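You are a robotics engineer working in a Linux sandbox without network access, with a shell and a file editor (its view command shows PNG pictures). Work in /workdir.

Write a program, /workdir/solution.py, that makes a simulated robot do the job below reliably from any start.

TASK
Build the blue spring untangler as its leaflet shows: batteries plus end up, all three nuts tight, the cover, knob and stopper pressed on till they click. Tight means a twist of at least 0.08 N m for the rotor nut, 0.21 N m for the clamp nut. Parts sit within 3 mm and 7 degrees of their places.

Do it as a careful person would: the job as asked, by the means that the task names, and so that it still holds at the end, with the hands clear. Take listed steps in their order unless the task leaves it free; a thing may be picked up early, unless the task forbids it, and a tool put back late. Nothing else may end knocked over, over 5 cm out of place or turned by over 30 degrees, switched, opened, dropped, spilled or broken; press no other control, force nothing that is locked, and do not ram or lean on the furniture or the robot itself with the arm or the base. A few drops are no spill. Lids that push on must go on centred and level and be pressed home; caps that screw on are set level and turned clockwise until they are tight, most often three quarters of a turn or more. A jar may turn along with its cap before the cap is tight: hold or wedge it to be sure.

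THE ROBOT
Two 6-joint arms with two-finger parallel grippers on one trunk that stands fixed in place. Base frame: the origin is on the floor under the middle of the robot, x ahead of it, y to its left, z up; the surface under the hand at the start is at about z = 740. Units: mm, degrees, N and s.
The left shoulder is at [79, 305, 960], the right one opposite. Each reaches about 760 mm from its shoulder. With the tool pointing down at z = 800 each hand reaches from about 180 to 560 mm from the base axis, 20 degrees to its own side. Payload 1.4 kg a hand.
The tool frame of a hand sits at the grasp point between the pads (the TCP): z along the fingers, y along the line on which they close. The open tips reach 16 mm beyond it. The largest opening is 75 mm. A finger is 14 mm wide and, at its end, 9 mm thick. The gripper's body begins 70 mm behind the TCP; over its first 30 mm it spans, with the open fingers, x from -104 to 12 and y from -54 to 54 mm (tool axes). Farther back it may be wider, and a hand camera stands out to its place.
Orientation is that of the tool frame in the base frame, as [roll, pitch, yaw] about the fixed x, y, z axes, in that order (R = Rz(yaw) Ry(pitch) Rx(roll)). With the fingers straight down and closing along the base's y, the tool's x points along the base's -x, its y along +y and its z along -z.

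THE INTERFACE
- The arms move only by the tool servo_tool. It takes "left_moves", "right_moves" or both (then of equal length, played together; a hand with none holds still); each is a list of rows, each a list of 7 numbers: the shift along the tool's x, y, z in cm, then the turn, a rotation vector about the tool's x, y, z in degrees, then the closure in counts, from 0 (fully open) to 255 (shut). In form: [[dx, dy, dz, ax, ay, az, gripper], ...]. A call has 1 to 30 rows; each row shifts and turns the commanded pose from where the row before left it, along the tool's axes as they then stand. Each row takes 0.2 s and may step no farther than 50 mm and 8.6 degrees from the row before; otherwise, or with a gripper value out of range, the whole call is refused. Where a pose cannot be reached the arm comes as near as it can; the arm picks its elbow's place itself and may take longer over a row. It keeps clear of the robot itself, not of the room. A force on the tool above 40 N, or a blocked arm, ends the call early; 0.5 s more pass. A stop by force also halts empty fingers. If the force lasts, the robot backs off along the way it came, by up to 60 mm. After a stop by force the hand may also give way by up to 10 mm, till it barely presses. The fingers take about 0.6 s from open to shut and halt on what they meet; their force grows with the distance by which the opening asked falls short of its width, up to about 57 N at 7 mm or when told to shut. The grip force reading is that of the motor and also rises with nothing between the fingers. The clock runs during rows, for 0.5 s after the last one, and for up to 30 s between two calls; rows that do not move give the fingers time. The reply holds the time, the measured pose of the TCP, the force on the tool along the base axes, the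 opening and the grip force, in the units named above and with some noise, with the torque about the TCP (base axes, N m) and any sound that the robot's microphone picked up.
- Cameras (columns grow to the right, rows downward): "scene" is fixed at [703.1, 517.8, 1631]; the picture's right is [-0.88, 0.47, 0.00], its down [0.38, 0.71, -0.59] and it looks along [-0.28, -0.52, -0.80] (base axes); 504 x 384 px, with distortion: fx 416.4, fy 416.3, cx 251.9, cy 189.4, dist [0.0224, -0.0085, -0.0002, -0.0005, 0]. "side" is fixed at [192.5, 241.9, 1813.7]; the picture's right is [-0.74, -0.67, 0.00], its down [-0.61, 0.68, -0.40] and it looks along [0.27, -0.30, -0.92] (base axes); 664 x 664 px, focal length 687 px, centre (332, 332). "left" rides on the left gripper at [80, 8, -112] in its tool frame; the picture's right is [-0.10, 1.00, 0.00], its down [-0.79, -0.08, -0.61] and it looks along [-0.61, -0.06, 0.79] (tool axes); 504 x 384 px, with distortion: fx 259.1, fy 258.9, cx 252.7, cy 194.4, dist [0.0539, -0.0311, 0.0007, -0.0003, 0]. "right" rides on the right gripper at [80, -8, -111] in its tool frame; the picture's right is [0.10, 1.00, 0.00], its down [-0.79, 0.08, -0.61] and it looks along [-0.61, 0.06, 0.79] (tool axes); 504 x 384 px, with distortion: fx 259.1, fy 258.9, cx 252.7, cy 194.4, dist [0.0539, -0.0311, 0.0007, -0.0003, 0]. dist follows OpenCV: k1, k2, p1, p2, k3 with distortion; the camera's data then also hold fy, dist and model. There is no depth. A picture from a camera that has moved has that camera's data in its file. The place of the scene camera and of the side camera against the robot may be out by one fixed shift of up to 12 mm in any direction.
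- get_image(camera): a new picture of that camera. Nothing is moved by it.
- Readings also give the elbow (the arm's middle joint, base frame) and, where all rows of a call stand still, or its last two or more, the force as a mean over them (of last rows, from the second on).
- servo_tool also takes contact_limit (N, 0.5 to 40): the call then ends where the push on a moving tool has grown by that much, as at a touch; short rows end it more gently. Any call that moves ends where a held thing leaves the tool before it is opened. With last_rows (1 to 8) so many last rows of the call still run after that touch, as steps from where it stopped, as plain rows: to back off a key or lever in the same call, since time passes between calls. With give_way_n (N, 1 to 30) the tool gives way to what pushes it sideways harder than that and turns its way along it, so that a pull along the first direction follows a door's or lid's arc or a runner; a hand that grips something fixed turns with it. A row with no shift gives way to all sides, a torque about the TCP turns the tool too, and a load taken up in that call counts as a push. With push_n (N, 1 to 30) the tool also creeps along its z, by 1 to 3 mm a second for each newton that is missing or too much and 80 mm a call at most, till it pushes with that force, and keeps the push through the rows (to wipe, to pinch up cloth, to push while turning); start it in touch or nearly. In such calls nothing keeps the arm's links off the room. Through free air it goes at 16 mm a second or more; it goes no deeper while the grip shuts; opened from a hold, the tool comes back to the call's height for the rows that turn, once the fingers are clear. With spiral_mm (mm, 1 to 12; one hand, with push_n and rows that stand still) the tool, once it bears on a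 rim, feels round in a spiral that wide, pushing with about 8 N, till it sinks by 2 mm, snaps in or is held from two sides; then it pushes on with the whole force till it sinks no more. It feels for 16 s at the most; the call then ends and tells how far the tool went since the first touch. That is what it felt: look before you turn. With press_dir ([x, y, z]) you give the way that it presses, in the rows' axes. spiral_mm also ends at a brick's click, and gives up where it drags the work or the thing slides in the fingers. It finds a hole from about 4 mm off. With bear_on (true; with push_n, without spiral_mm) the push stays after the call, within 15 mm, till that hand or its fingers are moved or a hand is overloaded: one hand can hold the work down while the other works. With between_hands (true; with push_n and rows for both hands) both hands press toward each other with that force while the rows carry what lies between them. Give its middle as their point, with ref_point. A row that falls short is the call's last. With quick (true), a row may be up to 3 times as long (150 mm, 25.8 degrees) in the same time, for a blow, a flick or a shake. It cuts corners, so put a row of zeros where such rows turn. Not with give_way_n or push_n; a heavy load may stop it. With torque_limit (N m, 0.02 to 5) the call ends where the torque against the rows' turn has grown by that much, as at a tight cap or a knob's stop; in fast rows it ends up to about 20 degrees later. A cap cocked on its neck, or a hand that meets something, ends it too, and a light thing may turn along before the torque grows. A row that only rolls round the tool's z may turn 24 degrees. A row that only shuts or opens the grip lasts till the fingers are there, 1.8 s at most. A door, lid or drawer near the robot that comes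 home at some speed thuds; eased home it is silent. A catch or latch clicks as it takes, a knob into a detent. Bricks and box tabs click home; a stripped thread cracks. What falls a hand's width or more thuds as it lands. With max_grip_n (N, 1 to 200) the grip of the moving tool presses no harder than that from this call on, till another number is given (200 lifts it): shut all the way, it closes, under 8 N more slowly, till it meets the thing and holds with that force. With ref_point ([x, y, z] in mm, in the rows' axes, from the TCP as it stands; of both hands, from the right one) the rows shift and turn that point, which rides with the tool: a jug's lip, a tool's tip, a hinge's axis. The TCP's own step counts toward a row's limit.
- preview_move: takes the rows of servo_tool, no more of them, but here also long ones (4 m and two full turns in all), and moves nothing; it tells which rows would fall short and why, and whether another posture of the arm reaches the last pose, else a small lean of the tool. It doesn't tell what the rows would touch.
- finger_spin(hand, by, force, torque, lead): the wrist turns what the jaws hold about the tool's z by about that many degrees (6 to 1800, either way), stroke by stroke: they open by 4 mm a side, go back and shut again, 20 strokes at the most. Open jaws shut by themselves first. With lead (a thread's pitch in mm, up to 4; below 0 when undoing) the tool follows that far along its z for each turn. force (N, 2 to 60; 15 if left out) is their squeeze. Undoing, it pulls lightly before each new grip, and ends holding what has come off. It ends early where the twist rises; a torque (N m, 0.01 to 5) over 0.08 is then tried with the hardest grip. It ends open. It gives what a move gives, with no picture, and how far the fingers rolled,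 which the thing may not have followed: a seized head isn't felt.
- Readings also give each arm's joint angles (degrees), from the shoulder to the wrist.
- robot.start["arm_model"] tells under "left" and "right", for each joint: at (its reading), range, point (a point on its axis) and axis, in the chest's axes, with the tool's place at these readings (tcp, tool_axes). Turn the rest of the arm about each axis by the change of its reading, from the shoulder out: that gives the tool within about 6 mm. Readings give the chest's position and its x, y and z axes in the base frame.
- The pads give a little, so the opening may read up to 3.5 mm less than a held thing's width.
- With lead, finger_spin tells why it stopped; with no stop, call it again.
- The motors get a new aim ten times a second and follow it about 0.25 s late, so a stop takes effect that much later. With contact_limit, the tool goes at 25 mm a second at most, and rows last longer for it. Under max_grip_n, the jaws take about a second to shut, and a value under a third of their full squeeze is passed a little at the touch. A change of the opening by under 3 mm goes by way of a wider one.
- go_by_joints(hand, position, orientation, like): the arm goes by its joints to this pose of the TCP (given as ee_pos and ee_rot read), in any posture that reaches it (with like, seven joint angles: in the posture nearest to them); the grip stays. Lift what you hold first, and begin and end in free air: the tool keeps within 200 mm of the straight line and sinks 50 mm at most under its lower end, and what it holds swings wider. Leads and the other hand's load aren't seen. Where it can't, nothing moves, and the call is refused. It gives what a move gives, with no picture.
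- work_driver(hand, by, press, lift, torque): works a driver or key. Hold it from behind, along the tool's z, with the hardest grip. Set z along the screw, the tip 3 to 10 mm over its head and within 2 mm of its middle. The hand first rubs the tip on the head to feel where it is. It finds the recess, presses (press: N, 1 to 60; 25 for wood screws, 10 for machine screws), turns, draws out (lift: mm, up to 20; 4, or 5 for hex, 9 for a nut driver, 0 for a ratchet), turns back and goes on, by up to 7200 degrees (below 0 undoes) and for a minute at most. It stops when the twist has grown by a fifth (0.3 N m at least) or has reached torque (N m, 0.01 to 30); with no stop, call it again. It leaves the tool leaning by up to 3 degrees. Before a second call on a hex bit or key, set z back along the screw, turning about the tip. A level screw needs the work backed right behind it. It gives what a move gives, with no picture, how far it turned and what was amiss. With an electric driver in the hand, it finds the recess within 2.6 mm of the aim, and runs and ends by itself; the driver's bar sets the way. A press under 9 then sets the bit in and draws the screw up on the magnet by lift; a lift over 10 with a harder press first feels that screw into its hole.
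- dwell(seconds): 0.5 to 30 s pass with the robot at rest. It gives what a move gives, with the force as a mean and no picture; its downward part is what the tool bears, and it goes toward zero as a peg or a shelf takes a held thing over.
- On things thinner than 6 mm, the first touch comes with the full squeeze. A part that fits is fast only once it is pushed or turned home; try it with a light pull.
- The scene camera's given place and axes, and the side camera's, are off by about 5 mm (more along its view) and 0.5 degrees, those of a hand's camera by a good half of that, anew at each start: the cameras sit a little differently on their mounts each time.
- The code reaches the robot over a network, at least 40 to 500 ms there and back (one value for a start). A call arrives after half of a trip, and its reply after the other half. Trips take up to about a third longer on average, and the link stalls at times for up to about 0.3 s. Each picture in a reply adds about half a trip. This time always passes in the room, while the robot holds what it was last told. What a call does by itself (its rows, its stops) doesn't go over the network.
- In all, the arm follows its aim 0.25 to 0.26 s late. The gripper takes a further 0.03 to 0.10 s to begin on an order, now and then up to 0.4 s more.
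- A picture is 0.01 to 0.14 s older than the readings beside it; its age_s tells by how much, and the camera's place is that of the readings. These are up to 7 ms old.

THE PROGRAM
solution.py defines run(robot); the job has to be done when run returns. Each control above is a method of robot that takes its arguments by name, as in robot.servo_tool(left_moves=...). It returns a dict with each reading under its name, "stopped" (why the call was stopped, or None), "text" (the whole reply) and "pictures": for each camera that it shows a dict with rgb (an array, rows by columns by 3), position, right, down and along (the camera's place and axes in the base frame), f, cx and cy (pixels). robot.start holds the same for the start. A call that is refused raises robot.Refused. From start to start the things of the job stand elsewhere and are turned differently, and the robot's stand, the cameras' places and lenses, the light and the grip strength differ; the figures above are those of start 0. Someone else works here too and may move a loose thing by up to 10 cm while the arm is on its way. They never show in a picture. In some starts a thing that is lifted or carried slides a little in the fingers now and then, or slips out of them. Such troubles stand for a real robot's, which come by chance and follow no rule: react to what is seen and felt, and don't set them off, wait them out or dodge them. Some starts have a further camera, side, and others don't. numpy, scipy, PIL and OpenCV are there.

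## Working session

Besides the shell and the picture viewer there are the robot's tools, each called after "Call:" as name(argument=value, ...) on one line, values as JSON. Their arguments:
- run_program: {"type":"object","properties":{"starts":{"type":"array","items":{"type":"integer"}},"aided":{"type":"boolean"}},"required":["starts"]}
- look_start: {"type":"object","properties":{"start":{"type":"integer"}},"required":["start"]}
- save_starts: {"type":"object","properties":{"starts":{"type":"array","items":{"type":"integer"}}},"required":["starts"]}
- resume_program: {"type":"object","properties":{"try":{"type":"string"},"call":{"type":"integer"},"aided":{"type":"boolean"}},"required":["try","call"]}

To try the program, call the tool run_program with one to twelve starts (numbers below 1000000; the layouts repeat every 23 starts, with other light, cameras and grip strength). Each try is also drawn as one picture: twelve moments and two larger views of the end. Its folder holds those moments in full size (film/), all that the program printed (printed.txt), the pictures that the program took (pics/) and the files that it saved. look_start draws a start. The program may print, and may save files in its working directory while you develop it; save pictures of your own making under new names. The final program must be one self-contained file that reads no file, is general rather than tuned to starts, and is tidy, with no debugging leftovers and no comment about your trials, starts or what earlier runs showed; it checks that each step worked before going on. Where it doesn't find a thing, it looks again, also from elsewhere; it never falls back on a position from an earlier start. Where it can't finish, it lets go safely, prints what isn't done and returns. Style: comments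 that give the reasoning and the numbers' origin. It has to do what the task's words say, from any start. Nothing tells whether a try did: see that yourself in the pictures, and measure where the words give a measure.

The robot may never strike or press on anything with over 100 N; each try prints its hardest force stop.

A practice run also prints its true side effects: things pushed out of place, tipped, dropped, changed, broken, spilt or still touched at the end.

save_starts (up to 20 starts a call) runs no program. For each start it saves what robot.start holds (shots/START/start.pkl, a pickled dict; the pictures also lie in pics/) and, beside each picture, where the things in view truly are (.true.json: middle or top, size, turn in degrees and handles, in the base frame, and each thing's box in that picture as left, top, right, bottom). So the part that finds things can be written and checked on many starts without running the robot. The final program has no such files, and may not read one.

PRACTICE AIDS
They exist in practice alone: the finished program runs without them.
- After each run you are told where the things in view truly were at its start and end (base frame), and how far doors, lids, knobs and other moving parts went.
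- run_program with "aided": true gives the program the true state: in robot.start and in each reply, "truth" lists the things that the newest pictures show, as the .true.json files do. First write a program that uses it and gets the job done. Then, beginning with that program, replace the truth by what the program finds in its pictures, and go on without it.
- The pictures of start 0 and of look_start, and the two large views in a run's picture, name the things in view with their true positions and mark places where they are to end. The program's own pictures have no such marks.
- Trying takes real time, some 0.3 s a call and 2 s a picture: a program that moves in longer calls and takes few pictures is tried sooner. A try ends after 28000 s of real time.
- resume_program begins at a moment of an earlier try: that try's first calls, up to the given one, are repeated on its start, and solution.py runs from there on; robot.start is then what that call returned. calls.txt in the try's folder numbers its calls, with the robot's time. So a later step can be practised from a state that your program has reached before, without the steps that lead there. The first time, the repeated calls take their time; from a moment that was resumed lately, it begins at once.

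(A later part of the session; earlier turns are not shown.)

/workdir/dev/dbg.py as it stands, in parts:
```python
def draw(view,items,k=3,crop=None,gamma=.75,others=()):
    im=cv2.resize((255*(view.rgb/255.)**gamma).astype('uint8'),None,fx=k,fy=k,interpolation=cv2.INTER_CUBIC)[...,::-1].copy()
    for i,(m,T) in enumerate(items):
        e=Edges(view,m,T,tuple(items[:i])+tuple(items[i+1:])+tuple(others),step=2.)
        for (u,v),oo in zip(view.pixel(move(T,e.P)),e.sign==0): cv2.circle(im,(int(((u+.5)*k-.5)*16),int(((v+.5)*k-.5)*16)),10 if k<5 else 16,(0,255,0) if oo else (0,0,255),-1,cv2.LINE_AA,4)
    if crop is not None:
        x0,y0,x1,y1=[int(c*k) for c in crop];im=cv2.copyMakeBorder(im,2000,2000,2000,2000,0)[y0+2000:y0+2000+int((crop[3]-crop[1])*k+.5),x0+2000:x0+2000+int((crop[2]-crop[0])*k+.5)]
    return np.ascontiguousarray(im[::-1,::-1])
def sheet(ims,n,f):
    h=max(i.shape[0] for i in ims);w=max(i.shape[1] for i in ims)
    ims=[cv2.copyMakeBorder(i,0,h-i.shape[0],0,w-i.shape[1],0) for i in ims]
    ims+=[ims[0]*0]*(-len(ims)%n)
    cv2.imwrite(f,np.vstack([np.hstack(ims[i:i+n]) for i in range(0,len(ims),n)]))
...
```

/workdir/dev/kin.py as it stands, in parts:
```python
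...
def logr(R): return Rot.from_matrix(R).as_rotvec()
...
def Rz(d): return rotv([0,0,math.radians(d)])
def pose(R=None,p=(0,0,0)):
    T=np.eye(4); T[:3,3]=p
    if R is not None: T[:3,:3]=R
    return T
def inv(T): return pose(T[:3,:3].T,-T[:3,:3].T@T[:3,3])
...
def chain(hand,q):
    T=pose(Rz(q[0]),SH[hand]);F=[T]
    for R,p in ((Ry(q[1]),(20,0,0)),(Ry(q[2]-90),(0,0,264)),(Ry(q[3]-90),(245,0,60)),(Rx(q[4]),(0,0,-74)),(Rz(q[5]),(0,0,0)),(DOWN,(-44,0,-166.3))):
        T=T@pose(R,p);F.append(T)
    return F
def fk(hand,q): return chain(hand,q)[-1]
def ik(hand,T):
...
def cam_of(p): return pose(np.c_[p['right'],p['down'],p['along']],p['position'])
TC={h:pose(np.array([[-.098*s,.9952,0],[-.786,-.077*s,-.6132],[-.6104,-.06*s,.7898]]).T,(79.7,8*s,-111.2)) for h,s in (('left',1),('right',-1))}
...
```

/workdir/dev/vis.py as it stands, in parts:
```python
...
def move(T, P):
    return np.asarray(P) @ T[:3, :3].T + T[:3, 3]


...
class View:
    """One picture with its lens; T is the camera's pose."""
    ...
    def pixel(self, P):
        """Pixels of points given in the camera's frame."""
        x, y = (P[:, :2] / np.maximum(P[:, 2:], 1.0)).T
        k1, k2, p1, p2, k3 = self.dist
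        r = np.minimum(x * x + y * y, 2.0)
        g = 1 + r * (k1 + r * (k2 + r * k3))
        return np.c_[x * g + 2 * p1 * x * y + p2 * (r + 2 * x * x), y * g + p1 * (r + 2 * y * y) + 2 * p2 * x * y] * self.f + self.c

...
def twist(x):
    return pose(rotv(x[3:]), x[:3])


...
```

View /workdir/v/a.png

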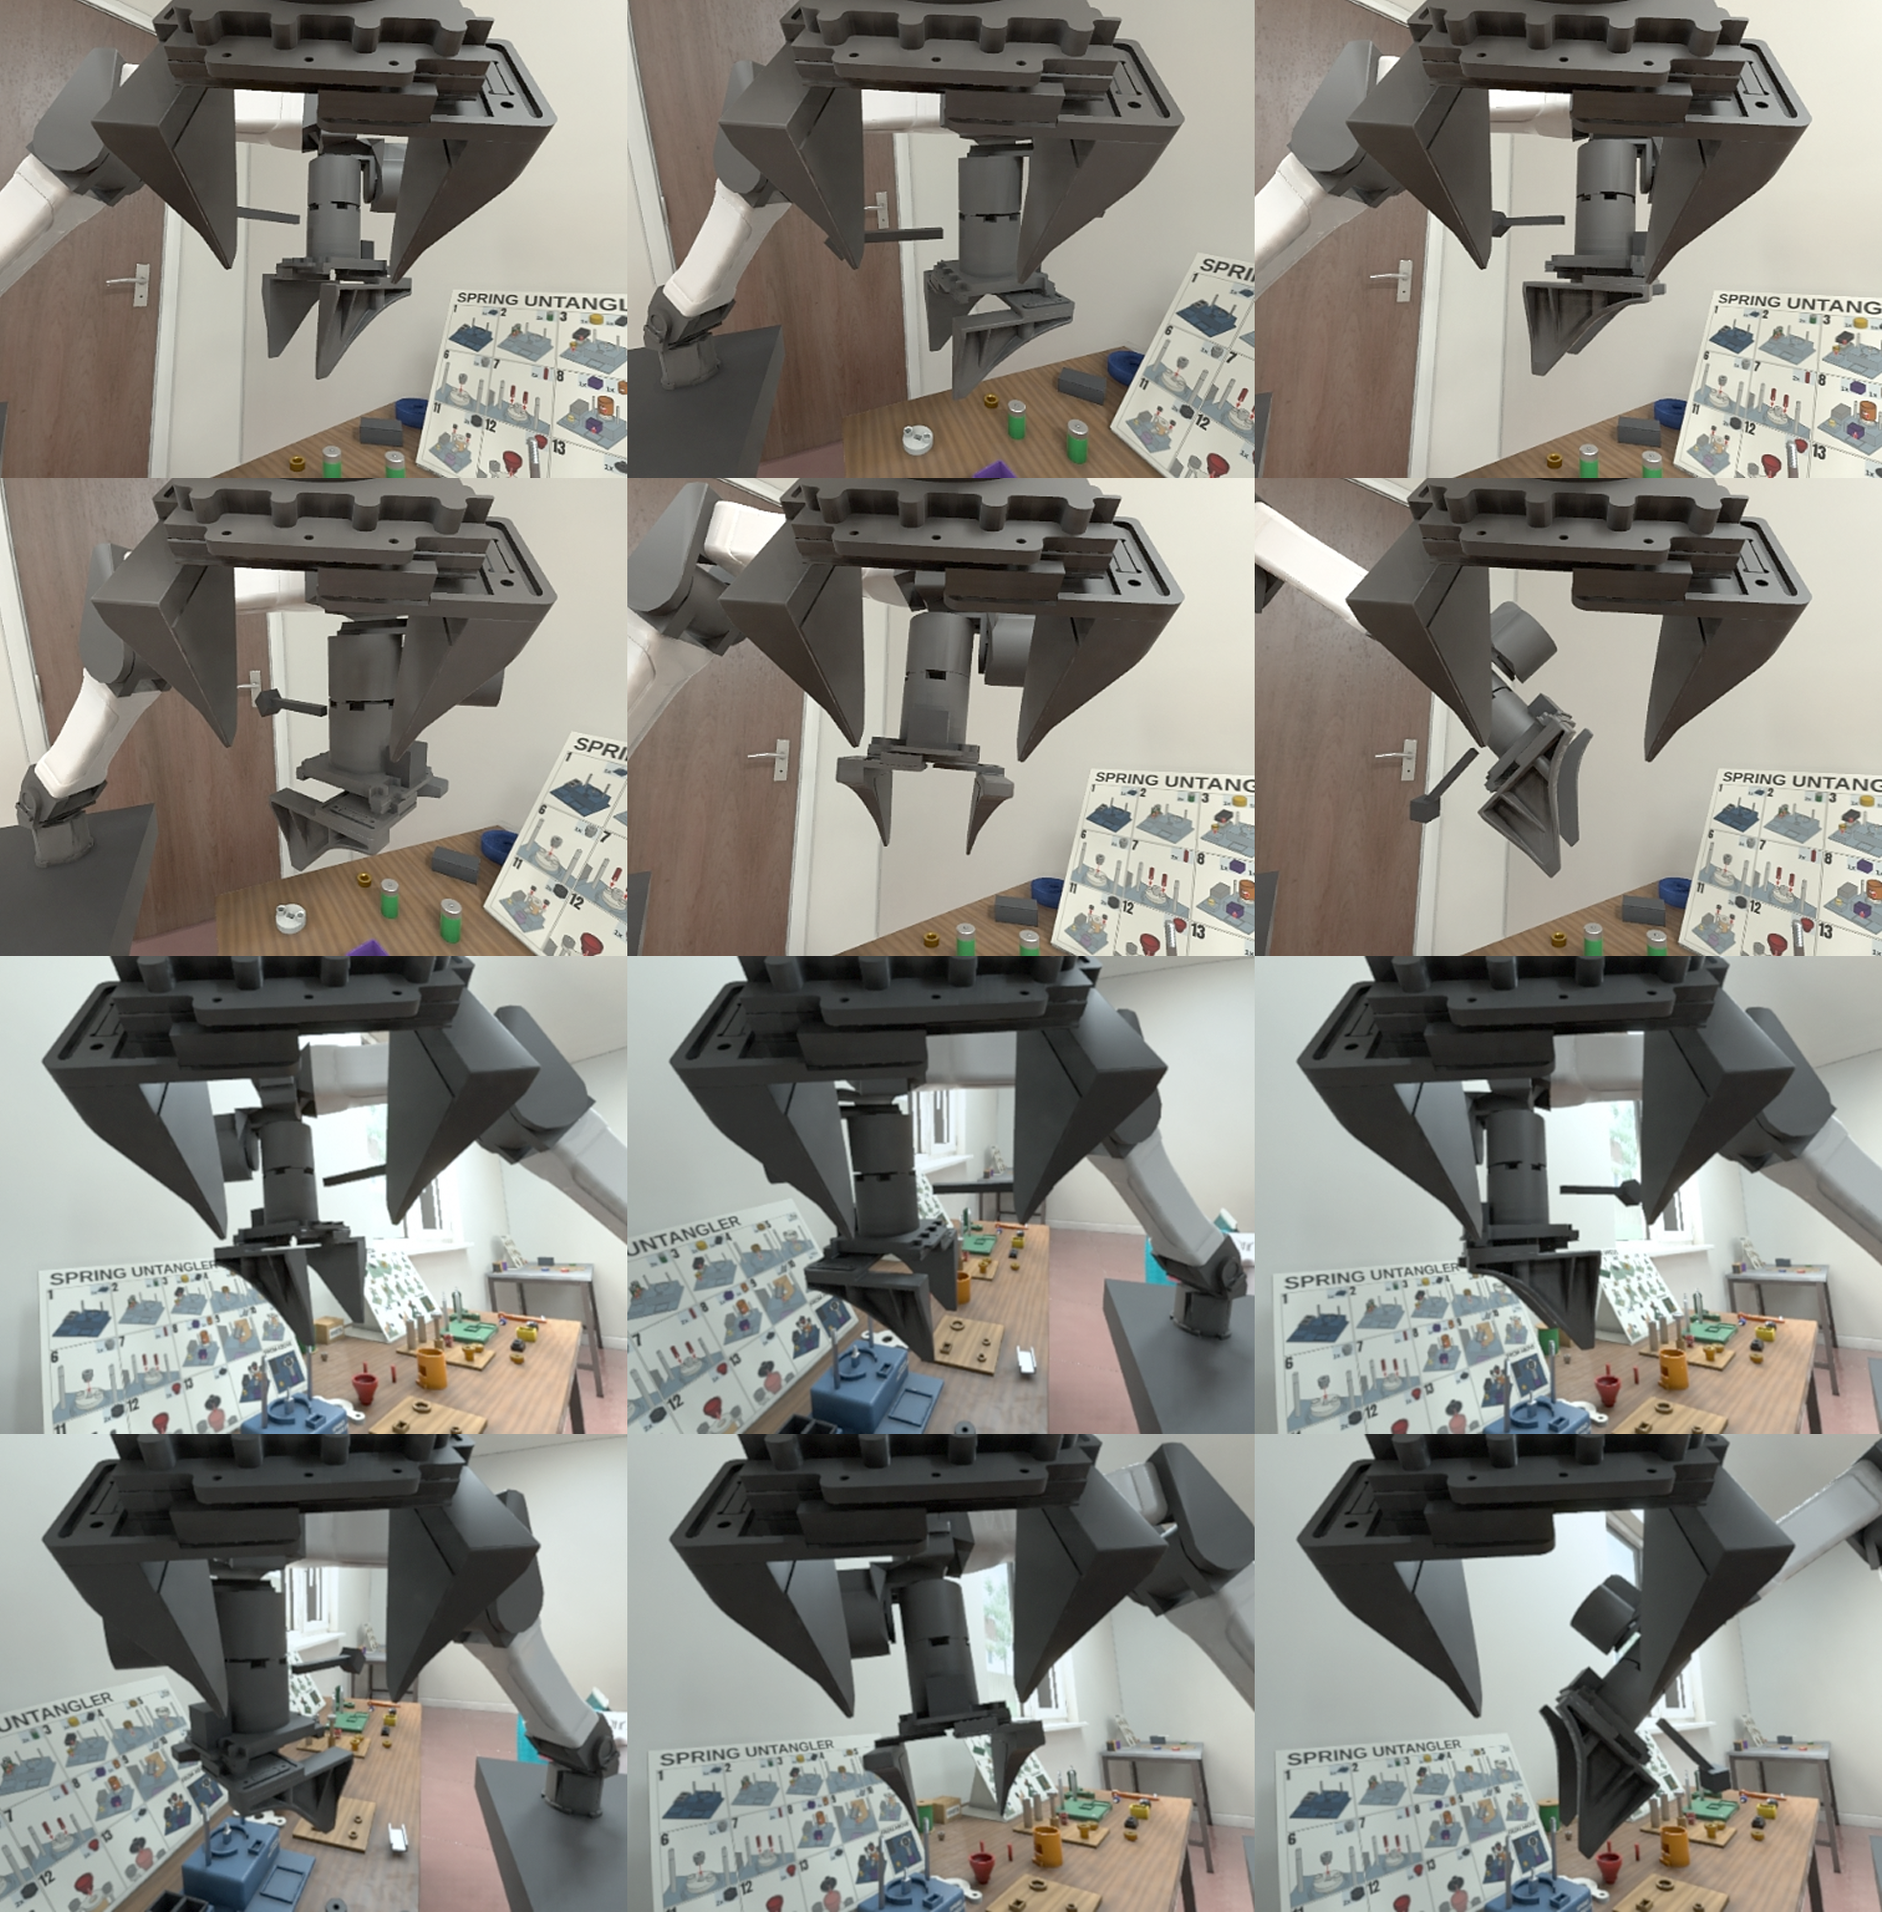

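```bash
cd /workdir; cat fitbase2.py; cat dev/ex2.py; python - <<'E'
import pickle
p,f=pickle.load(open('basefits3.pkl','rb'))
print({k:round(v,2) for k,v in p.items()});print(len(f),type(f[0]),len(f[0]))
E
```

```text
exec(open('fitbase.py').read().split("if __name__")[0]);exec(open('dev/shape.py').read())
data=pickle.load(open('basefits.pkl','rb'));items=[]
for s,i,h,r,p,B,T,sh in data:
    v=View(p);hand_mask(v,h);items.append(dict(view=v,T=T,T0=T,prior=spread(100,30)))
P0.update(pickle.load(open('basefits2.pkl','rb'))[0]);P0.update(pz=8,pe=1.5,hz=52,he=3,ke=3,cz=11,cw=2.5,ca=24.5,cb=26.5,sw=3,sa=8,sb=12,sz=58.5,ro=30.5,ri=27.6,rz=58,bw=3,ba=32.5,bb=16.5)
free=[k for k in P0 if k not in('thr','px0','pe','ch')]
p=shape_fit(base_mesh,P0,items,free,sig=(1.5,1.2,1.2,1,1,1,1,.8,.8,.8,.8,.8))
print({k:round(x,2) for k,x in p.items()})
M=base_mesh(p);pickle.dump((p,[d[:6]+(it['T'],it['share']) for d,it in zip(data,items)]),open('basefits3.pkl','wb'))
sheet([draw(items[i]['view'],[(M,items[i]['T'])],4,c) for i,c in ((6,(60,10,380,240)),(5,(150,50,420,280)))],1,'v/a.png')
raise SystemExit
for key in sorted({(d[0],d[2]) for d in data}):
    A=np.eye(4)*1e-3;b=np.zeros(4);n_=0
    for d,it in zip(data,items):
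        if (d[0],d[2])!=key: continue
        v,X=it['view'],it['T'];E=Edges(v,M,X,(),2.);P=E.P;uv,n,G=E.frame(v,X);where,power=E.peaks(v,uv,n,3);n_+=1
        w=power**2/(power**2+25)*np.sqrt(power/10)*np.exp(-.5*(where/1.)**2);m=w.sum(1);r=(w*where).sum(1)/(m+1e-9);W=m/(m+.3)
        J=np.c_[G,np.cross(P,G)];xy=(uv-v.c)/v.f;Js=np.c_[(n*xy).sum(1),n,(n*xy).sum(1)*(xy**2).sum(1)*2.59]
        Hp=np.linalg.inv(J.T@(J*W[:,None]));C=Js.T@(J*W[:,None]);A+=Js.T@(Js*W[:,None])-C@Hp@C.T;b+=Js.T@(W*r)-C@Hp@J.T@(W*r)
    print(key,n_,np.linalg.solve(A,b),np.sqrt(np.diag(np.linalg.inv(A)))*.5)
LOG=[];LAST=[None];FR=[]
def run(robot):
    T0=time.time();print('wall',T0)
    p=robot.start['pictures']['scene']
    hsv=cv2.cvtColor(p['rgb'],cv2.COLOR_RGB2HSV)
    m=((hsv[...,0]>95)&(hsv[...,0]<112)&(hsv[...,1]>70)).astype(np.uint8)
    m=cv2.morphologyEx(m,cv2.MORPH_OPEN,np.ones((5,5)))
    n,l,st,c=cv2.connectedComponentsWithStats(m);u,v=c[1+np.argmax(st[1:,4])]
    r=cam_of(p)[:3,:3]@[(u-p['cx'])/p['f'],(v-p['cy'])/p['f'],1];B=p['position']+r*(765-p['position'][2])/r[2]
    things=robot.start['truth']
    cur={h:tool_of(robot.start,h) for h in SH}
    def go(h,T):
        q=ik(h,T)
        if q is None: return None
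        try: r=robot.go_by_joints(hand=h,position=[float(x) for x in T[:3,3]],orientation=euler(T),like=j_of(h,q))
        except robot.Refused as e: print('refused',e);return None
        LAST[0]=r;cur[h]=T;FR.append((h,'go',q,{k:v for k,v in r.items() if k not in('text','truth')}));return r
    def snap(h,tag):
        r=robot.get_image(camera=h);LOG.append((h,tag,{k:v for k,v in LAST[0].items() if k!='text'},r['pictures'][h]));return r
    def safe(T):
        for pt in ((0,40,16),(0,-40,16),(0,0,16),(-104,54,-70),(-104,-54,-70),(12,54,-70),(12,-54,-70),(95,0,-105)):
            w=T[:3,:3]@pt+T[:3,3]
            if w[2]<770: return False
            if abs(w[0]-B[0]-30)<110 and abs(w[1]-B[1]+20)<130 and w[2]<885: return False
            if w[0]>B[0]+110+(w[2]-740)*.5: return False
            for t in things:
                if np.hypot(w[0]-t['centre'][0],w[1]-t['centre'][1])<70 and w[2]<t['foot_top_z'][1]+20: return False
        return True
    def hop(h,T):
        if ik(h,T) is None or not safe(T): return None
        for X in (cur[h],T):
            if X[2,3]<890:
                U=X.copy();U[2,3]=900
                for k in range(8):
                    if ik(h,U) is not None: break
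                    U[:2,3]-=15*unit((U[:3,3]-SH[h])[:2])
                if X is T or np.linalg.norm((cur[h]-T)[:3,3])>100:
                    if np.linalg.norm((cur[h]-T)[:3,3])>100: go(h,U)
        return go(h,T)
    park={h:fk(h,[45*s,-10,100,60,0,0]) for h,s in (('left',1),('right',-1))}
    for h in SH: go(h,park[h])
    for h in SH:
        a0=math.degrees(math.atan2(B[1]-SH[h][1],B[0]-SH[h][0]))
        for da,el,dist,roll in ((0,55,300,0),(35,50,290,0),(-35,50,290,0),(0,35,300,0),(0,20,330,0),(70,40,300,0),(-70,40,300,0),(0,45,300,25),(0,45,300,-25),(20,45,400,0),(-20,60,340,0),(0,65,300,0),(100,50,300,0),(-100,50,300,0)):
            if hop(h,look_pose(h,B+[0,0,15],a0+da,el,dist,roll,12)): snap(h,'base')
        for t in things:
            c=np.array(t['centre'])
            if (c[1]>0)!=(h=='left'): continue
            a0=math.degrees(math.atan2(c[1]-SH[h][1],c[0]-SH[h][0]));k=0
            for da,el,dist in ((0,55,170),(50,35,150),(-50,35,150),(0,30,150),(0,40,180),(0,40,230),(30,30,230)):
                if k<2 and hop(h,look_pose(h,c,a0+da,el,dist,0,17)): snap(h,t['name']);k+=1
        U=cur[h].copy();U[2,3]=920;go(h,U)
        go(h,park[h])
    pickle.dump((robot.start,LOG,FR),open('log.pkl','wb'))
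    print('wall',time.time()-T0,len(LOG))
{'px0': -118, 'px1': 44.71, 'py0': -65.77, 'py1': 132.45, 'pz': 6.65, 'pe': 1.5, 'hx0': -59.4, 'hx1': 37.42, 'hy0': -58.0, 'hy1': 57.92, 'hz': 52.55, 'he': 4.11, 'kx0': -104.2, 'kx1': -57.97, 'ky0': 70.19, 'ky1': 119.75, 'kz': 25.25, 'ke': 4.88, 'kx': -81.59, 'ky': 94.34, 'kr': 2.59, 'kt': 34.63, 'bx': 4.4, 'by': 102.42, 'ba': 32.3, 'bb': 16.43, 'bz': 39.4, 'bw': 3.8, 'oa': 36.79, 'ob': 20.9, 'oz': 32.3, 'cx': -90.32, 'ca': 24.72, 'cb': 26.67, 'cz': 11.45, 'cw': 3.4, 'sx': -49.08, 'sa': 8.5, 'sb': 11.57, 'sz': 59.87, 'sw': 3.49, 'post': 45.12, 'postr': 3.82, 'postz': 138.61, 'thr': 120, 'shz': 83.52, 'shr': 2.78, 'sqa': 3.83, 'sqb': 5.37, 'sqz': 71.41, 'ri': 27.26, 'ro': 31.89, 'rz': 60.2, 'ra': 149.73, 'ch': 1.0}
65 <class 'tuple'> 8
```

```bash
cd /workdir; cat > t10.py <<'E'
exec(open('fitbase.py').read().split("if __name__")[0])
from scipy.optimize import least_squares
p,D=pickle.load(open('basefits3.pkl','rb'))
def torque(h,q):
    F=chain(h,q);m=[(.0,1,(0,0,132)),(1.2,1,(0,0,132)),(1.0,2,(122,0,40)),(.5,3,(0,0,-50)),(.8,5,(0,0,-70))]
    out=[]
    for j in (1,2,3):
        ax=F[j][:3,1];t=0
        for w,k,c in m:
            if k>=j: t+=w*9.81*np.cross(move(F[k],c)-F[j][:3,3],[0,0,-1])@ax/1000
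        out.append(t)
    return np.array(out)
for key in sorted({(d[0],d[2]) for d in D}):
    dd=[d for d in D if (d[0],d[2])==key and d[7]>.6]
    if len(dd)<6: continue
    h=key[1];qs=[ik(h,cam_of(d[4])@inv(TC[h])) for d in dd];dd=[d for d,q in zip(dd,qs) if q is not None];qs=[q for q in qs if q is not None];ts=[torque(h,q) for q in qs]
    B0=dd[0][5]
    for name,use in (('off',[1]*6+[0]*3+[0]*6),('off+sag',[1]*9+[0]*6),('mount',[0]*9+[3]*6),('all',[1]*15)):
        use=np.array(use,float)
        def res(x,raw=False):
            B=pose(Rz(x[2]),B0[:3,3]+[x[0],x[1],0]);y=x[3:]*use;R=[]
            for d,q,t in zip(dd,qs,ts):
                qq=q+y[:6]*3;qq[1:4]+=y[6:9]*t*[.3,.5,1.5]
                C=fk(h,qq)@twist(np.r_[y[9:12]*2,y[12:15]*.01])@TC[h]
                E=inv(B)@C@d[6];R.append(np.r_[move(E,[-30,0,50])-[-30,0,50],np.degrees(logr(E[:3,:3]))*3])
            if raw: return np.array(R)
            return np.r_[np.ravel(R)/1.5,x[3:],x[:2]/15,x[2]/1]
        s=least_squares(res,np.zeros(18),loss='soft_l1');R=res(s.x,True)
        print(key,len(dd),name,'med',np.median(np.abs(R),0)/[1,1,1,3,3,3],'B',s.x[:3],'dq',(s.x[3:9]*3*use[:6]).round(1),'sag',(s.x[9:12]*use[6:9]).round(1),'m',(s.x[12:]*use[9:]*[2,2,2,.57,.57,.57]).round(1))
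    print((R/[1,1,1,3,3,3]).round(1).tolist())
E
OMP_NUM_THREADS=1 python t10.py
```

```text
(0, 'right') 9 off med [2.03 0.58 1.35 0.12 0.17 0.1 ] B [-2.04 -7.29  0.25] dq [-0.3  1.5 -2.2  5.4  0.9  1.9] sag [0. 0. 0.] m [0. 0. 0. 0. 0. 0.]
(0, 'right') 9 off+sag med [1.34 0.64 2.54 0.09 0.35 0.1 ] B [ 2.26 -4.46  0.2 ] dq [-0.1  1.7 -5.1  5.5  1.   1.7] sag [0.4 0.3 2.6] m [0. 0. 0. 0. 0. 0.]
(0, 'right') 9 mount med [0.94 1.23 2.28 2.28 0.52 0.05] B [19.77 -3.4   0.21] dq [ 0.  0.  0.  0. -0. -0.] sag [ 0. -0. -0.] m [-8.3 -3.7  1.1 -0.5  4.6 -1.5]
(0, 'right') 9 all med [0.5  0.42 2.5  0.12 0.37 0.1 ] B [-0.23 -4.98  0.17] dq [ 0.   1.1 -5.   5.5  1.   1.5] sag [0.5 0.4 2.6] m [ 1.3 -1.4  0.5  0.1 -0.1  0. ]
[[0.5, 0.7, -0.4, -0.1, -0.1, 0.1], [-0.4, -0.1, -0.7, 0.2, 0.1, -0.2], [0.3, 0.3, -1.0, 0.0, -0.4, 0.1], [-0.1, -1.3, 3.5, -0.4, 1.0, -0.1], [0.3, -0.2, 1.6, 0.1, 0.1, -0.2], [0.6, 0.4, 2.7, 0.0, 0.4, 0.1], [22.5, 12.1, 22.8, 3.3, -5.4, -0.0], [-25.1, -10.1, -22.4, -1.6, 3.5, 0.0], [-1.6, -0.0, -2.5, -0.0, -0.1, 0.1]]
(5, 'left') 8 off med [0.9  1.38 0.29 0.14 0.18 0.12] B [13.29 -6.27 -0.  ] dq [ 0.5 -0.3  0.1 -1.4  0.1 -1.9] sag [0. 0. 0.] m [0. 0. 0. 0. 0. 0.]
(5, 'left') 8 off+sag med [0.93 1.29 0.6  0.14 0.17 0.12] B [12.41 -5.53 -0.03] dq [ 0.6 -0.9  0.5 -1.5  0.1 -2. ] sag [ 0.2 -0.   0.2] m [0. 0. 0. 0. 0. 0.]
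(5, 'left') 8 mount med [0.64 1.06 0.93 0.06 0.2  0.14] B [ 4.86 -6.4  -0.19] dq [ 0. -0. -0. -0.  0.  0.] sag [ 0.  0. -0.] m [ 0.6  3.1 -3.5 -0.1 -1.2  1.6]
(5, 'left') 8 all med [0.27 0.82 0.28 0.14 0.12 0.13] B [13.46 -6.62  0.01] dq [ 0.5 -0.2  0.3 -1.6 -0.3 -1.9] sag [ 0.1 -0.1  0.2] m [-0.9  1.1 -2.  -0.4  0.  -0. ]
[[0.3, 2.4, -1.0, -0.0, -0.1, 0.2], [0.1, -0.7, 1.3, -0.3, -0.1, -0.0], [-0.8, 0.4, -0.2, -0.2, -0.1, -0.1], [-0.1, -1.0, 0.4, 0.1, 0.2, -0.1], [0.2, -0.6, -0.2, 0.1, -0.1, 0.1], [0.1, 0.2, -0.2, 0.1, -0.1, -0.2], [-1.1, -1.5, -0.3, -0.1, -0.0, -0.0], [1.3, 1.8, 0.2, -0.2, 0.4, 0.1]]
(10, 'right') 11 off med [0.85 1.01 0.53 0.09 0.21 0.09] B [11.64  5.25  0.07] dq [-1.1  0.4  0.5 -0.7  1.1  0.2] sag [0. 0. 0.] m [0. 0. 0. 0. 0. 0.]
(10, 'right') 11 off+sag med [0.69 0.74 0.46 0.11 0.29 0.09] B [10.32  4.71  0.08] dq [-1.1  0.   0.1 -0.7  1.1  0.2] sag [ 0.   0.4 -0.2] m [0. 0. 0. 0. 0. 0.]
(10, 'right') 11 mount med [0.65 0.41 0.97 0.16 0.5  0.1 ] B [11.35  9.64  0.37] dq [ 0.  0.  0.  0. -0.  0.] sag [-0.  0. -0.] m [-0.3  0.1  4.6 -0.6  0.1  0.6]
(10, 'right') 11 all med [0.4  0.67 0.44 0.06 0.15 0.05] B [10.48  8.08 -0.03] dq [-0.9 -0.1 -0.3 -0.6  1.2 -0.2] sag [ 0.1  0.4 -0. ] m [-0.4  1.7  1.8  0.2  0.1 -0.1]
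[[-0.2, -2.1, -1.5, -0.3, 0.5, -0.1], [0.5, 0.2, 0.1, 0.2, 0.2, 0.0], [0.2, 0.3, 0.8, 0.0, -0.2, 0.0], [0.6, -0.7, 0.4, 0.2, 0.1, -0.1], [-0.7, -0.8, -0.4, -0.0, -0.1, -0.5], [-0.3, -0.7, -0.0, 0.0, 0.2, -0.0], [-0.4, 0.6, 0.7, 0.1, 0.3, 0.1], [-0.5, 0.7, 0.1, 0.1, -0.3, 0.2], [0.2, 0.7, 1.0, 0.0, -0.0, 0.1], [0.5, 1.2, -0.4, 0.1, -0.1, 0.1], [0.2, -0.0, -0.5, -0.0, -0.0, 0.1]]
(14, 'left') 14 off med [1.63 0.86 0.81 0.23 0.16 0.09] B [12.59 -4.78  0.16] dq [-0.2 -0.5  0.8 -1.1  1.7  3.1] sag [0. 0. 0.] m [0. 0. 0. 0. 0. 0.]
(14, 'left') 14 off+sag med [1.56 0.89 0.68 0.23 0.14 0.09] B [10.46 -4.45  0.15] dq [-0.2 -1.5  0.8 -1.2  1.7  3. ] sag [0.3 0.2 0.4] m [0. 0. 0. 0. 0. 0.]
(14, 'left') 14 mount med [1.67 0.67 1.5  0.53 0.6  0.17] B [ 10.71 -10.06   0.26] dq [-0. -0. -0.  0.  0.  0.] sag [-0. -0.  0.] m [ 0.9 -3.1  0.8 -1.3 -0.8 -2.8]
(14, 'left') 14 all med [0.39 0.27 0.27 0.07 0.11 0.13] B [11.38 -4.38  0.17] dq [-0.4 -0.9  0.2 -1.   1.6  3. ] sag [0.3 0.3 0.5] m [-0.5  1.9 -0.2 -0.2 -0.5 -0.2]
[[0.7, 1.2, -0.2, 0.0, -0.2, 0.0], [0.4, -0.4, 0.5, -0.1, -0.1, -0.0], [-0.1, 0.1, 0.1, 0.1, -0.1, 0.1], [-0.8, -0.7, -0.1, 0.1, 0.2, -0.2], [0.1, 0.4, -1.0, 0.0, -0.1, 0.1], [0.2, -0.2, 0.3, -0.1, 0.2, -0.0], [0.3, -0.2, 0.2, 0.2, 0.0, 0.1], [-0.1, 0.1, 0.2, -0.1, 0.0, -0.2], [0.5, -0.3, 0.4, 0.0, -0.1, 0.2], [0.6, -0.1, 0.2, -0.3, 0.1, -0.2], [0.2, -0.0, -0.8, -0.1, -0.1, 0.0], [-0.4, -0.1, -1.1, -0.0, 0.1, 0.1], [-0.8, -0.4, 0.5, -0.1, 0.3, -0.2], [-1.0, 0.8, 0.2, 0.2, 0.2, 0.2]]
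(18, 'right') 12 off med [0.8  0.73 0.49 0.09 0.19 0.14] B [ 6.82 13.13 -0.19] dq [-1.   0.1  0.3 -0.9  2.3  1.5] sag [0. 0. 0.] m [0. 0. 0. 0. 0. 0.]
(18, 'right') 12 off+sag med [0.62 0.74 0.29 0.1  0.21 0.14] B [ 5.88 12.97 -0.2 ] dq [-1.  -0.5  0.  -1.   2.3  1.5] sag [0.2 0.2 0.2] m [0. 0. 0. 0. 0. 0.]
(18, 'right') 12 mount med [1.11 0.74 2.2  0.34 0.68 0.22] B [6.34 9.37 0.18] dq [-0. -0.  0. -0. -0.  0.] sag [-0. -0. -0.] m [-1.  -4.9  0.5 -2.  -0.3 -0.8]
(18, 'right') 12 all med [0.16 0.59 0.34 0.08 0.18 0.1 ] B [ 7.35 14.6  -0.21] dq [-1.  -0.3  0.1 -1.   2.3  1.3] sag [0.1 0.1 0.2] m [-1.3  1.1  0.7 -0.   0.2 -0.1]
[[0.2, -1.4, -0.3, -0.2, -0.0, -0.1], [-0.1, -0.1, -0.2, 0.2, 0.3, 0.0], [-0.0, 0.6, 0.3, 0.0, -0.0, 0.1], [-0.1, -0.8, -0.1, 0.0, 0.2, -0.2], [0.4, -0.8, -0.4, 0.1, -0.0, -0.3], [-0.2, -0.1, 0.5, 0.1, 0.2, -0.0], [0.1, 0.7, 0.9, 0.1, 0.3, 0.2], [-0.3, -0.2, -0.0, -0.0, -0.2, -0.1], [-0.0, 0.6, 1.1, -0.0, -0.2, 0.1], [0.6, 0.6, -0.5, 0.1, -0.2, -0.1], [0.0, 1.2, -0.8, -0.0, -0.1, 0.3], [-0.5, -0.4, -0.3, 0.1, 0.2, 0.1]]
```

```bash
cd /workdir; cat > t11.py <<'E'
exec(open('fitbase.py').read().split("if __name__")[0])
import sys
names={}
for s in (18,5,14,10):
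    st,LOG,FR=pickle.load(open(f'runs/006_start{s}/log.pkl','rb'))
    for h,tag,r,pic in LOG:
        if tag=='base': continue
        t=[x for x in st['truth'] if x['name']==tag][0]
        names.setdefault(tag,[]).append((s,h,pic,t))
print({k:len(v) for k,v in names.items()});print(st['truth'][0])
pickle.dump(names,open('closeups.pkl','wb'))
E
python t11.py
cat > t12.py <<'E'
exec(open('fitbase.py').read().split("if __name__")[0])
import sys
N=pickle.load(open('closeups.pkl','rb'));ims=[]
for key in sys.argv[1:]:
    L=[x for k,v in N.items() if key in k for x in v][:6]
    for s,h,pic,t in L:
        v=View(pic);uv=v.pixel(move(inv(v.T),[t['centre']]))[0];w=64
        ims.append(draw(v,[],2.5,(uv[0]-w,uv[1]-w,uv[0]+w,uv[1]+w)))
    ims+=[ims[0]*0]*(-len(ims)%6)
sheet(ims,6,'v/a.png')
E
python t12.py rotor drum chute cup plate
```

```text
{'battery cell': 15, 'spacer ring': 4, 'beater rotor': 7, 'spring cup': 8, 'battery cover': 5, 'beater peg': 14, 'untangler drum': 7, 'outlet chute': 7, 'speed knob': 8, 'rotor nut': 8, 'clamp nut': 12, 'drum plate': 2, 'feed hopper': 4}
{'name': 'battery cell', 'centre': [558.0, 131.0, 765.0], 'size': [25.0, 25.0, 50.0], 'yaw': -36.0, 'tilt': 0, 'foot_top_z': [740.0, 790.0]}
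```

```bash
cd /workdir; python t12.py 'beater rotor' drum chute cup plate hopper
```

```text
(no output)
```

View /workdir/v/a.png

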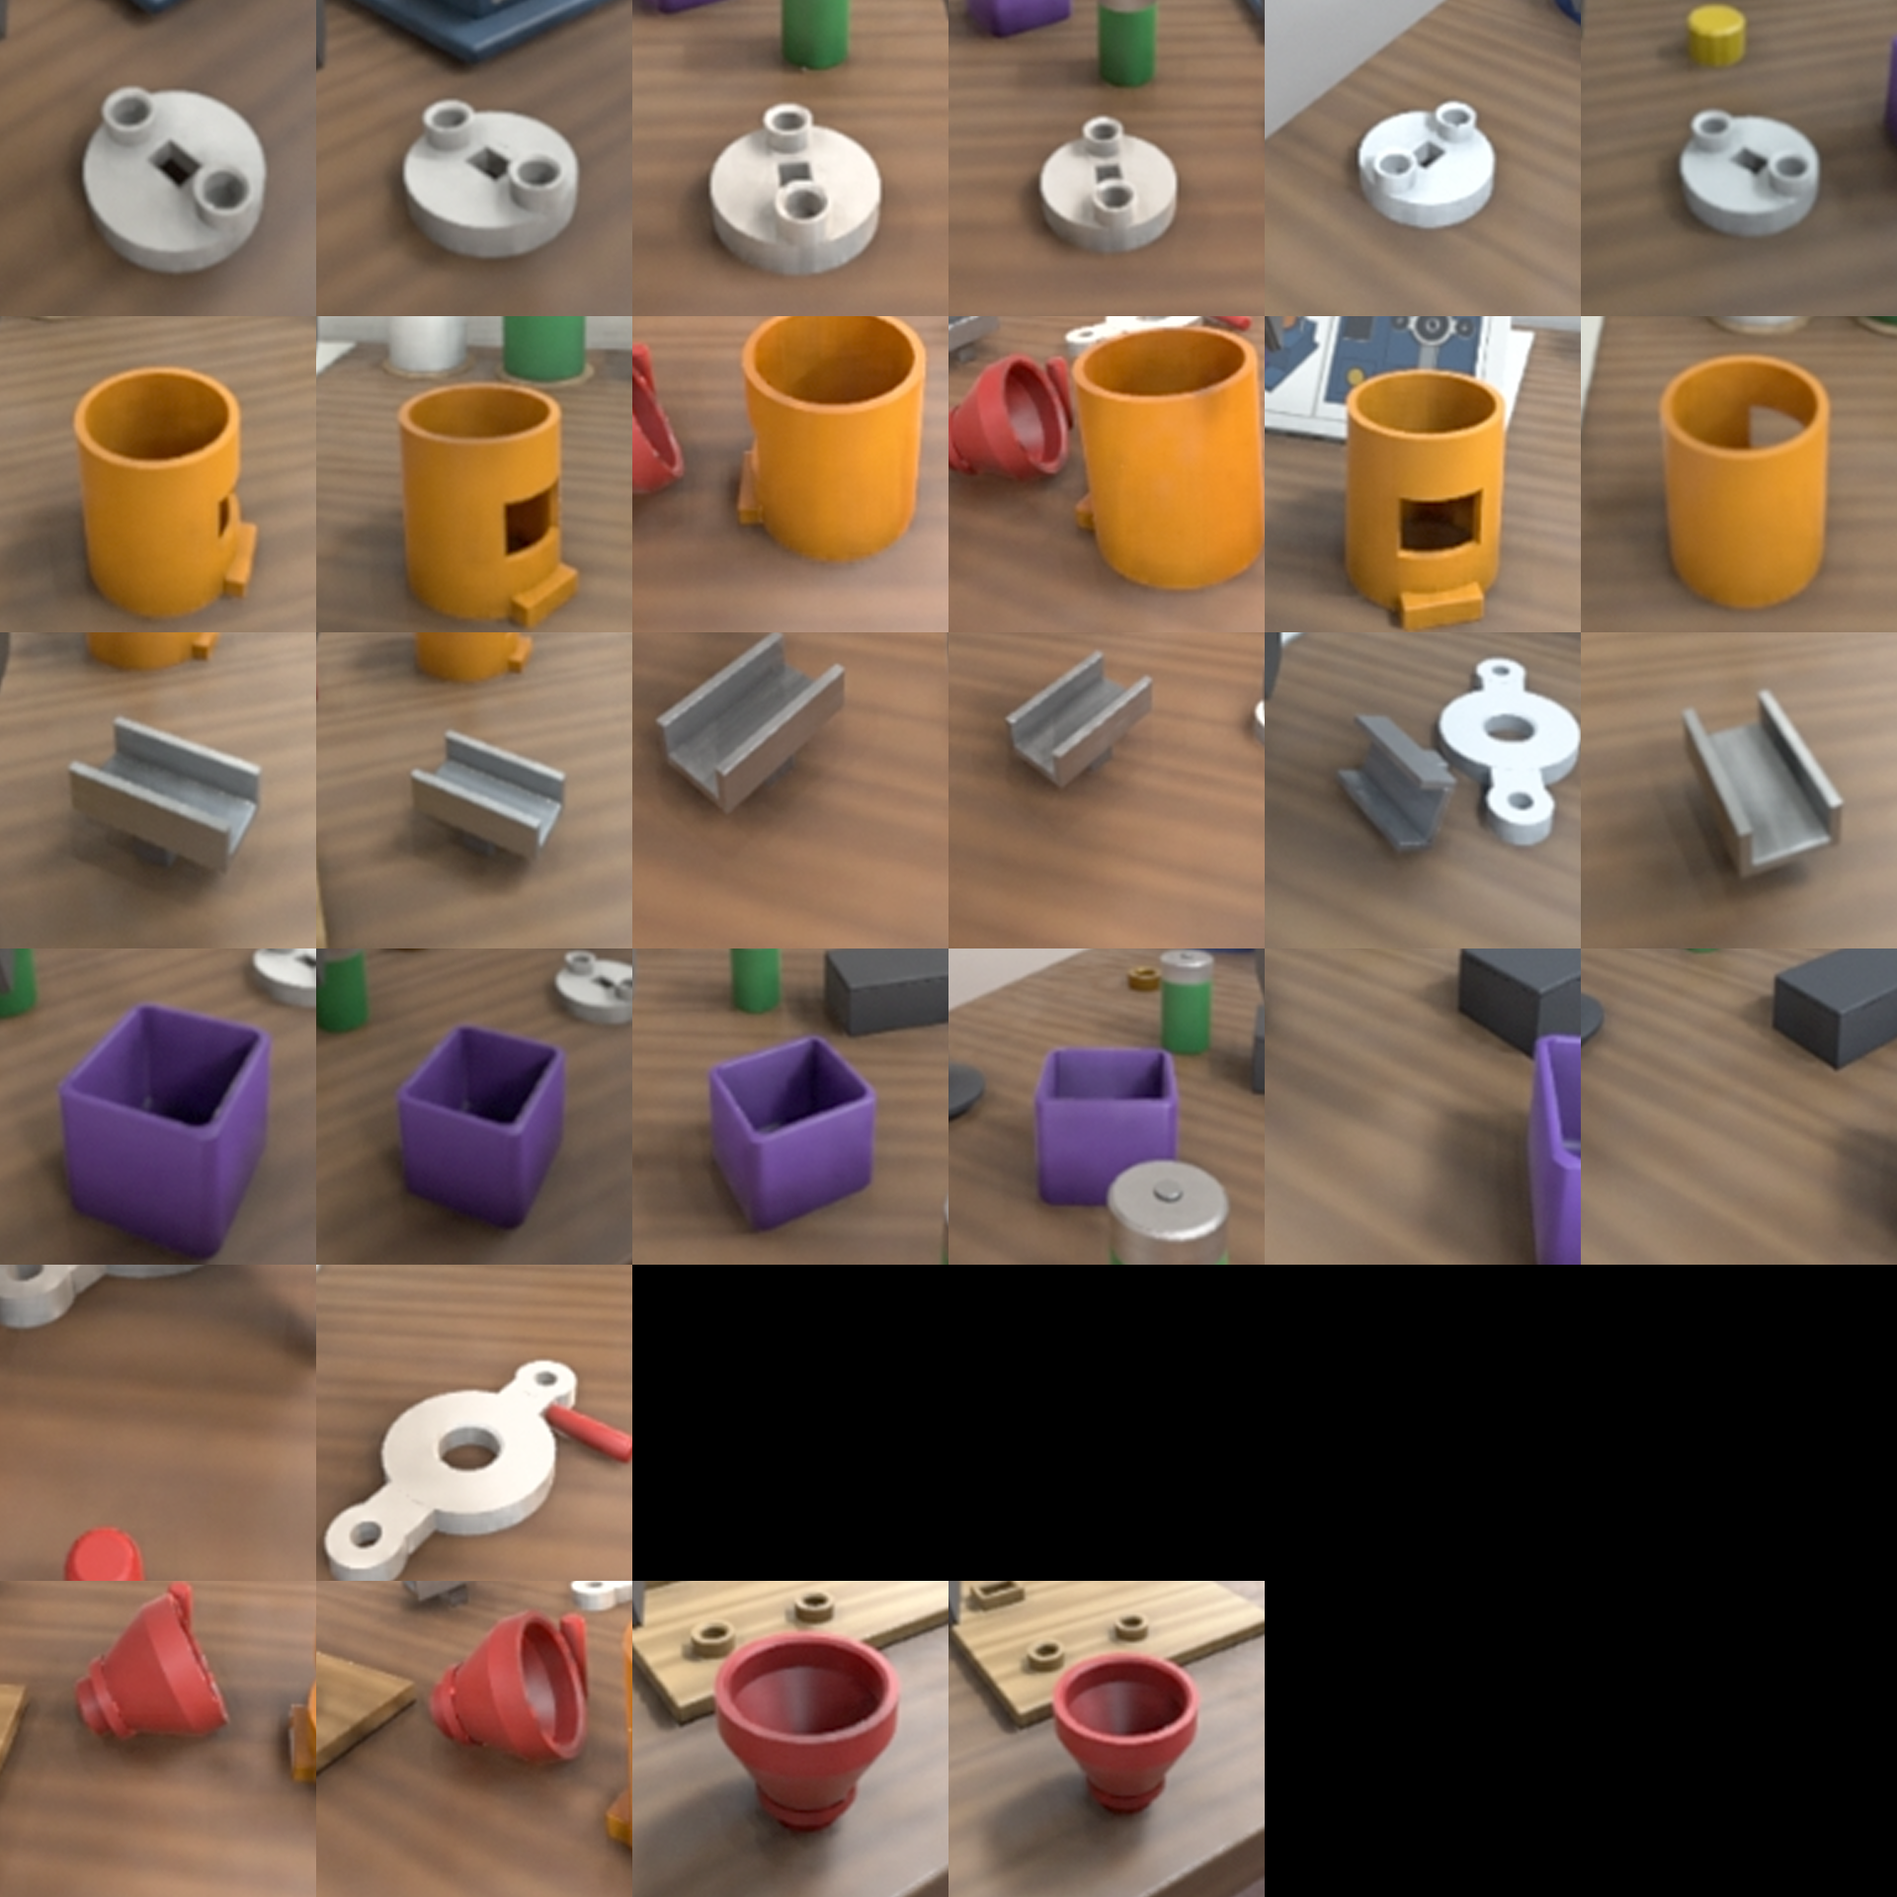

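```bash
cd /workdir; python t12.py cell spacer cover peg knob 'rotor nut' 'clamp'; ls v runs/005_start0/pics
```

```text
runs/005_start0/pics:
000_left.json
000_left.png
000_right.json
000_right.png
000_scene.json
000_scene.png
000_side.json
000_side.png
002_right.json
002_right.png
004_right.json
004_right.png
007_right.json
007_right.png
009_right.json
009_right.png
011_right.json
011_right.png
014_right.json
014_right.png
016_right.json
016_right.png
018_right.json
018_right.png
021_right.json
021_right.png
023_right.json
023_right.png
025_right.json
025_right.png
028_right.json
028_right.png
030_right.json
030_right.png
032_right.json
032_right.png
035_right.json
035_right.png
057_right.json
057_right.png

v:
a.png
b.png
```

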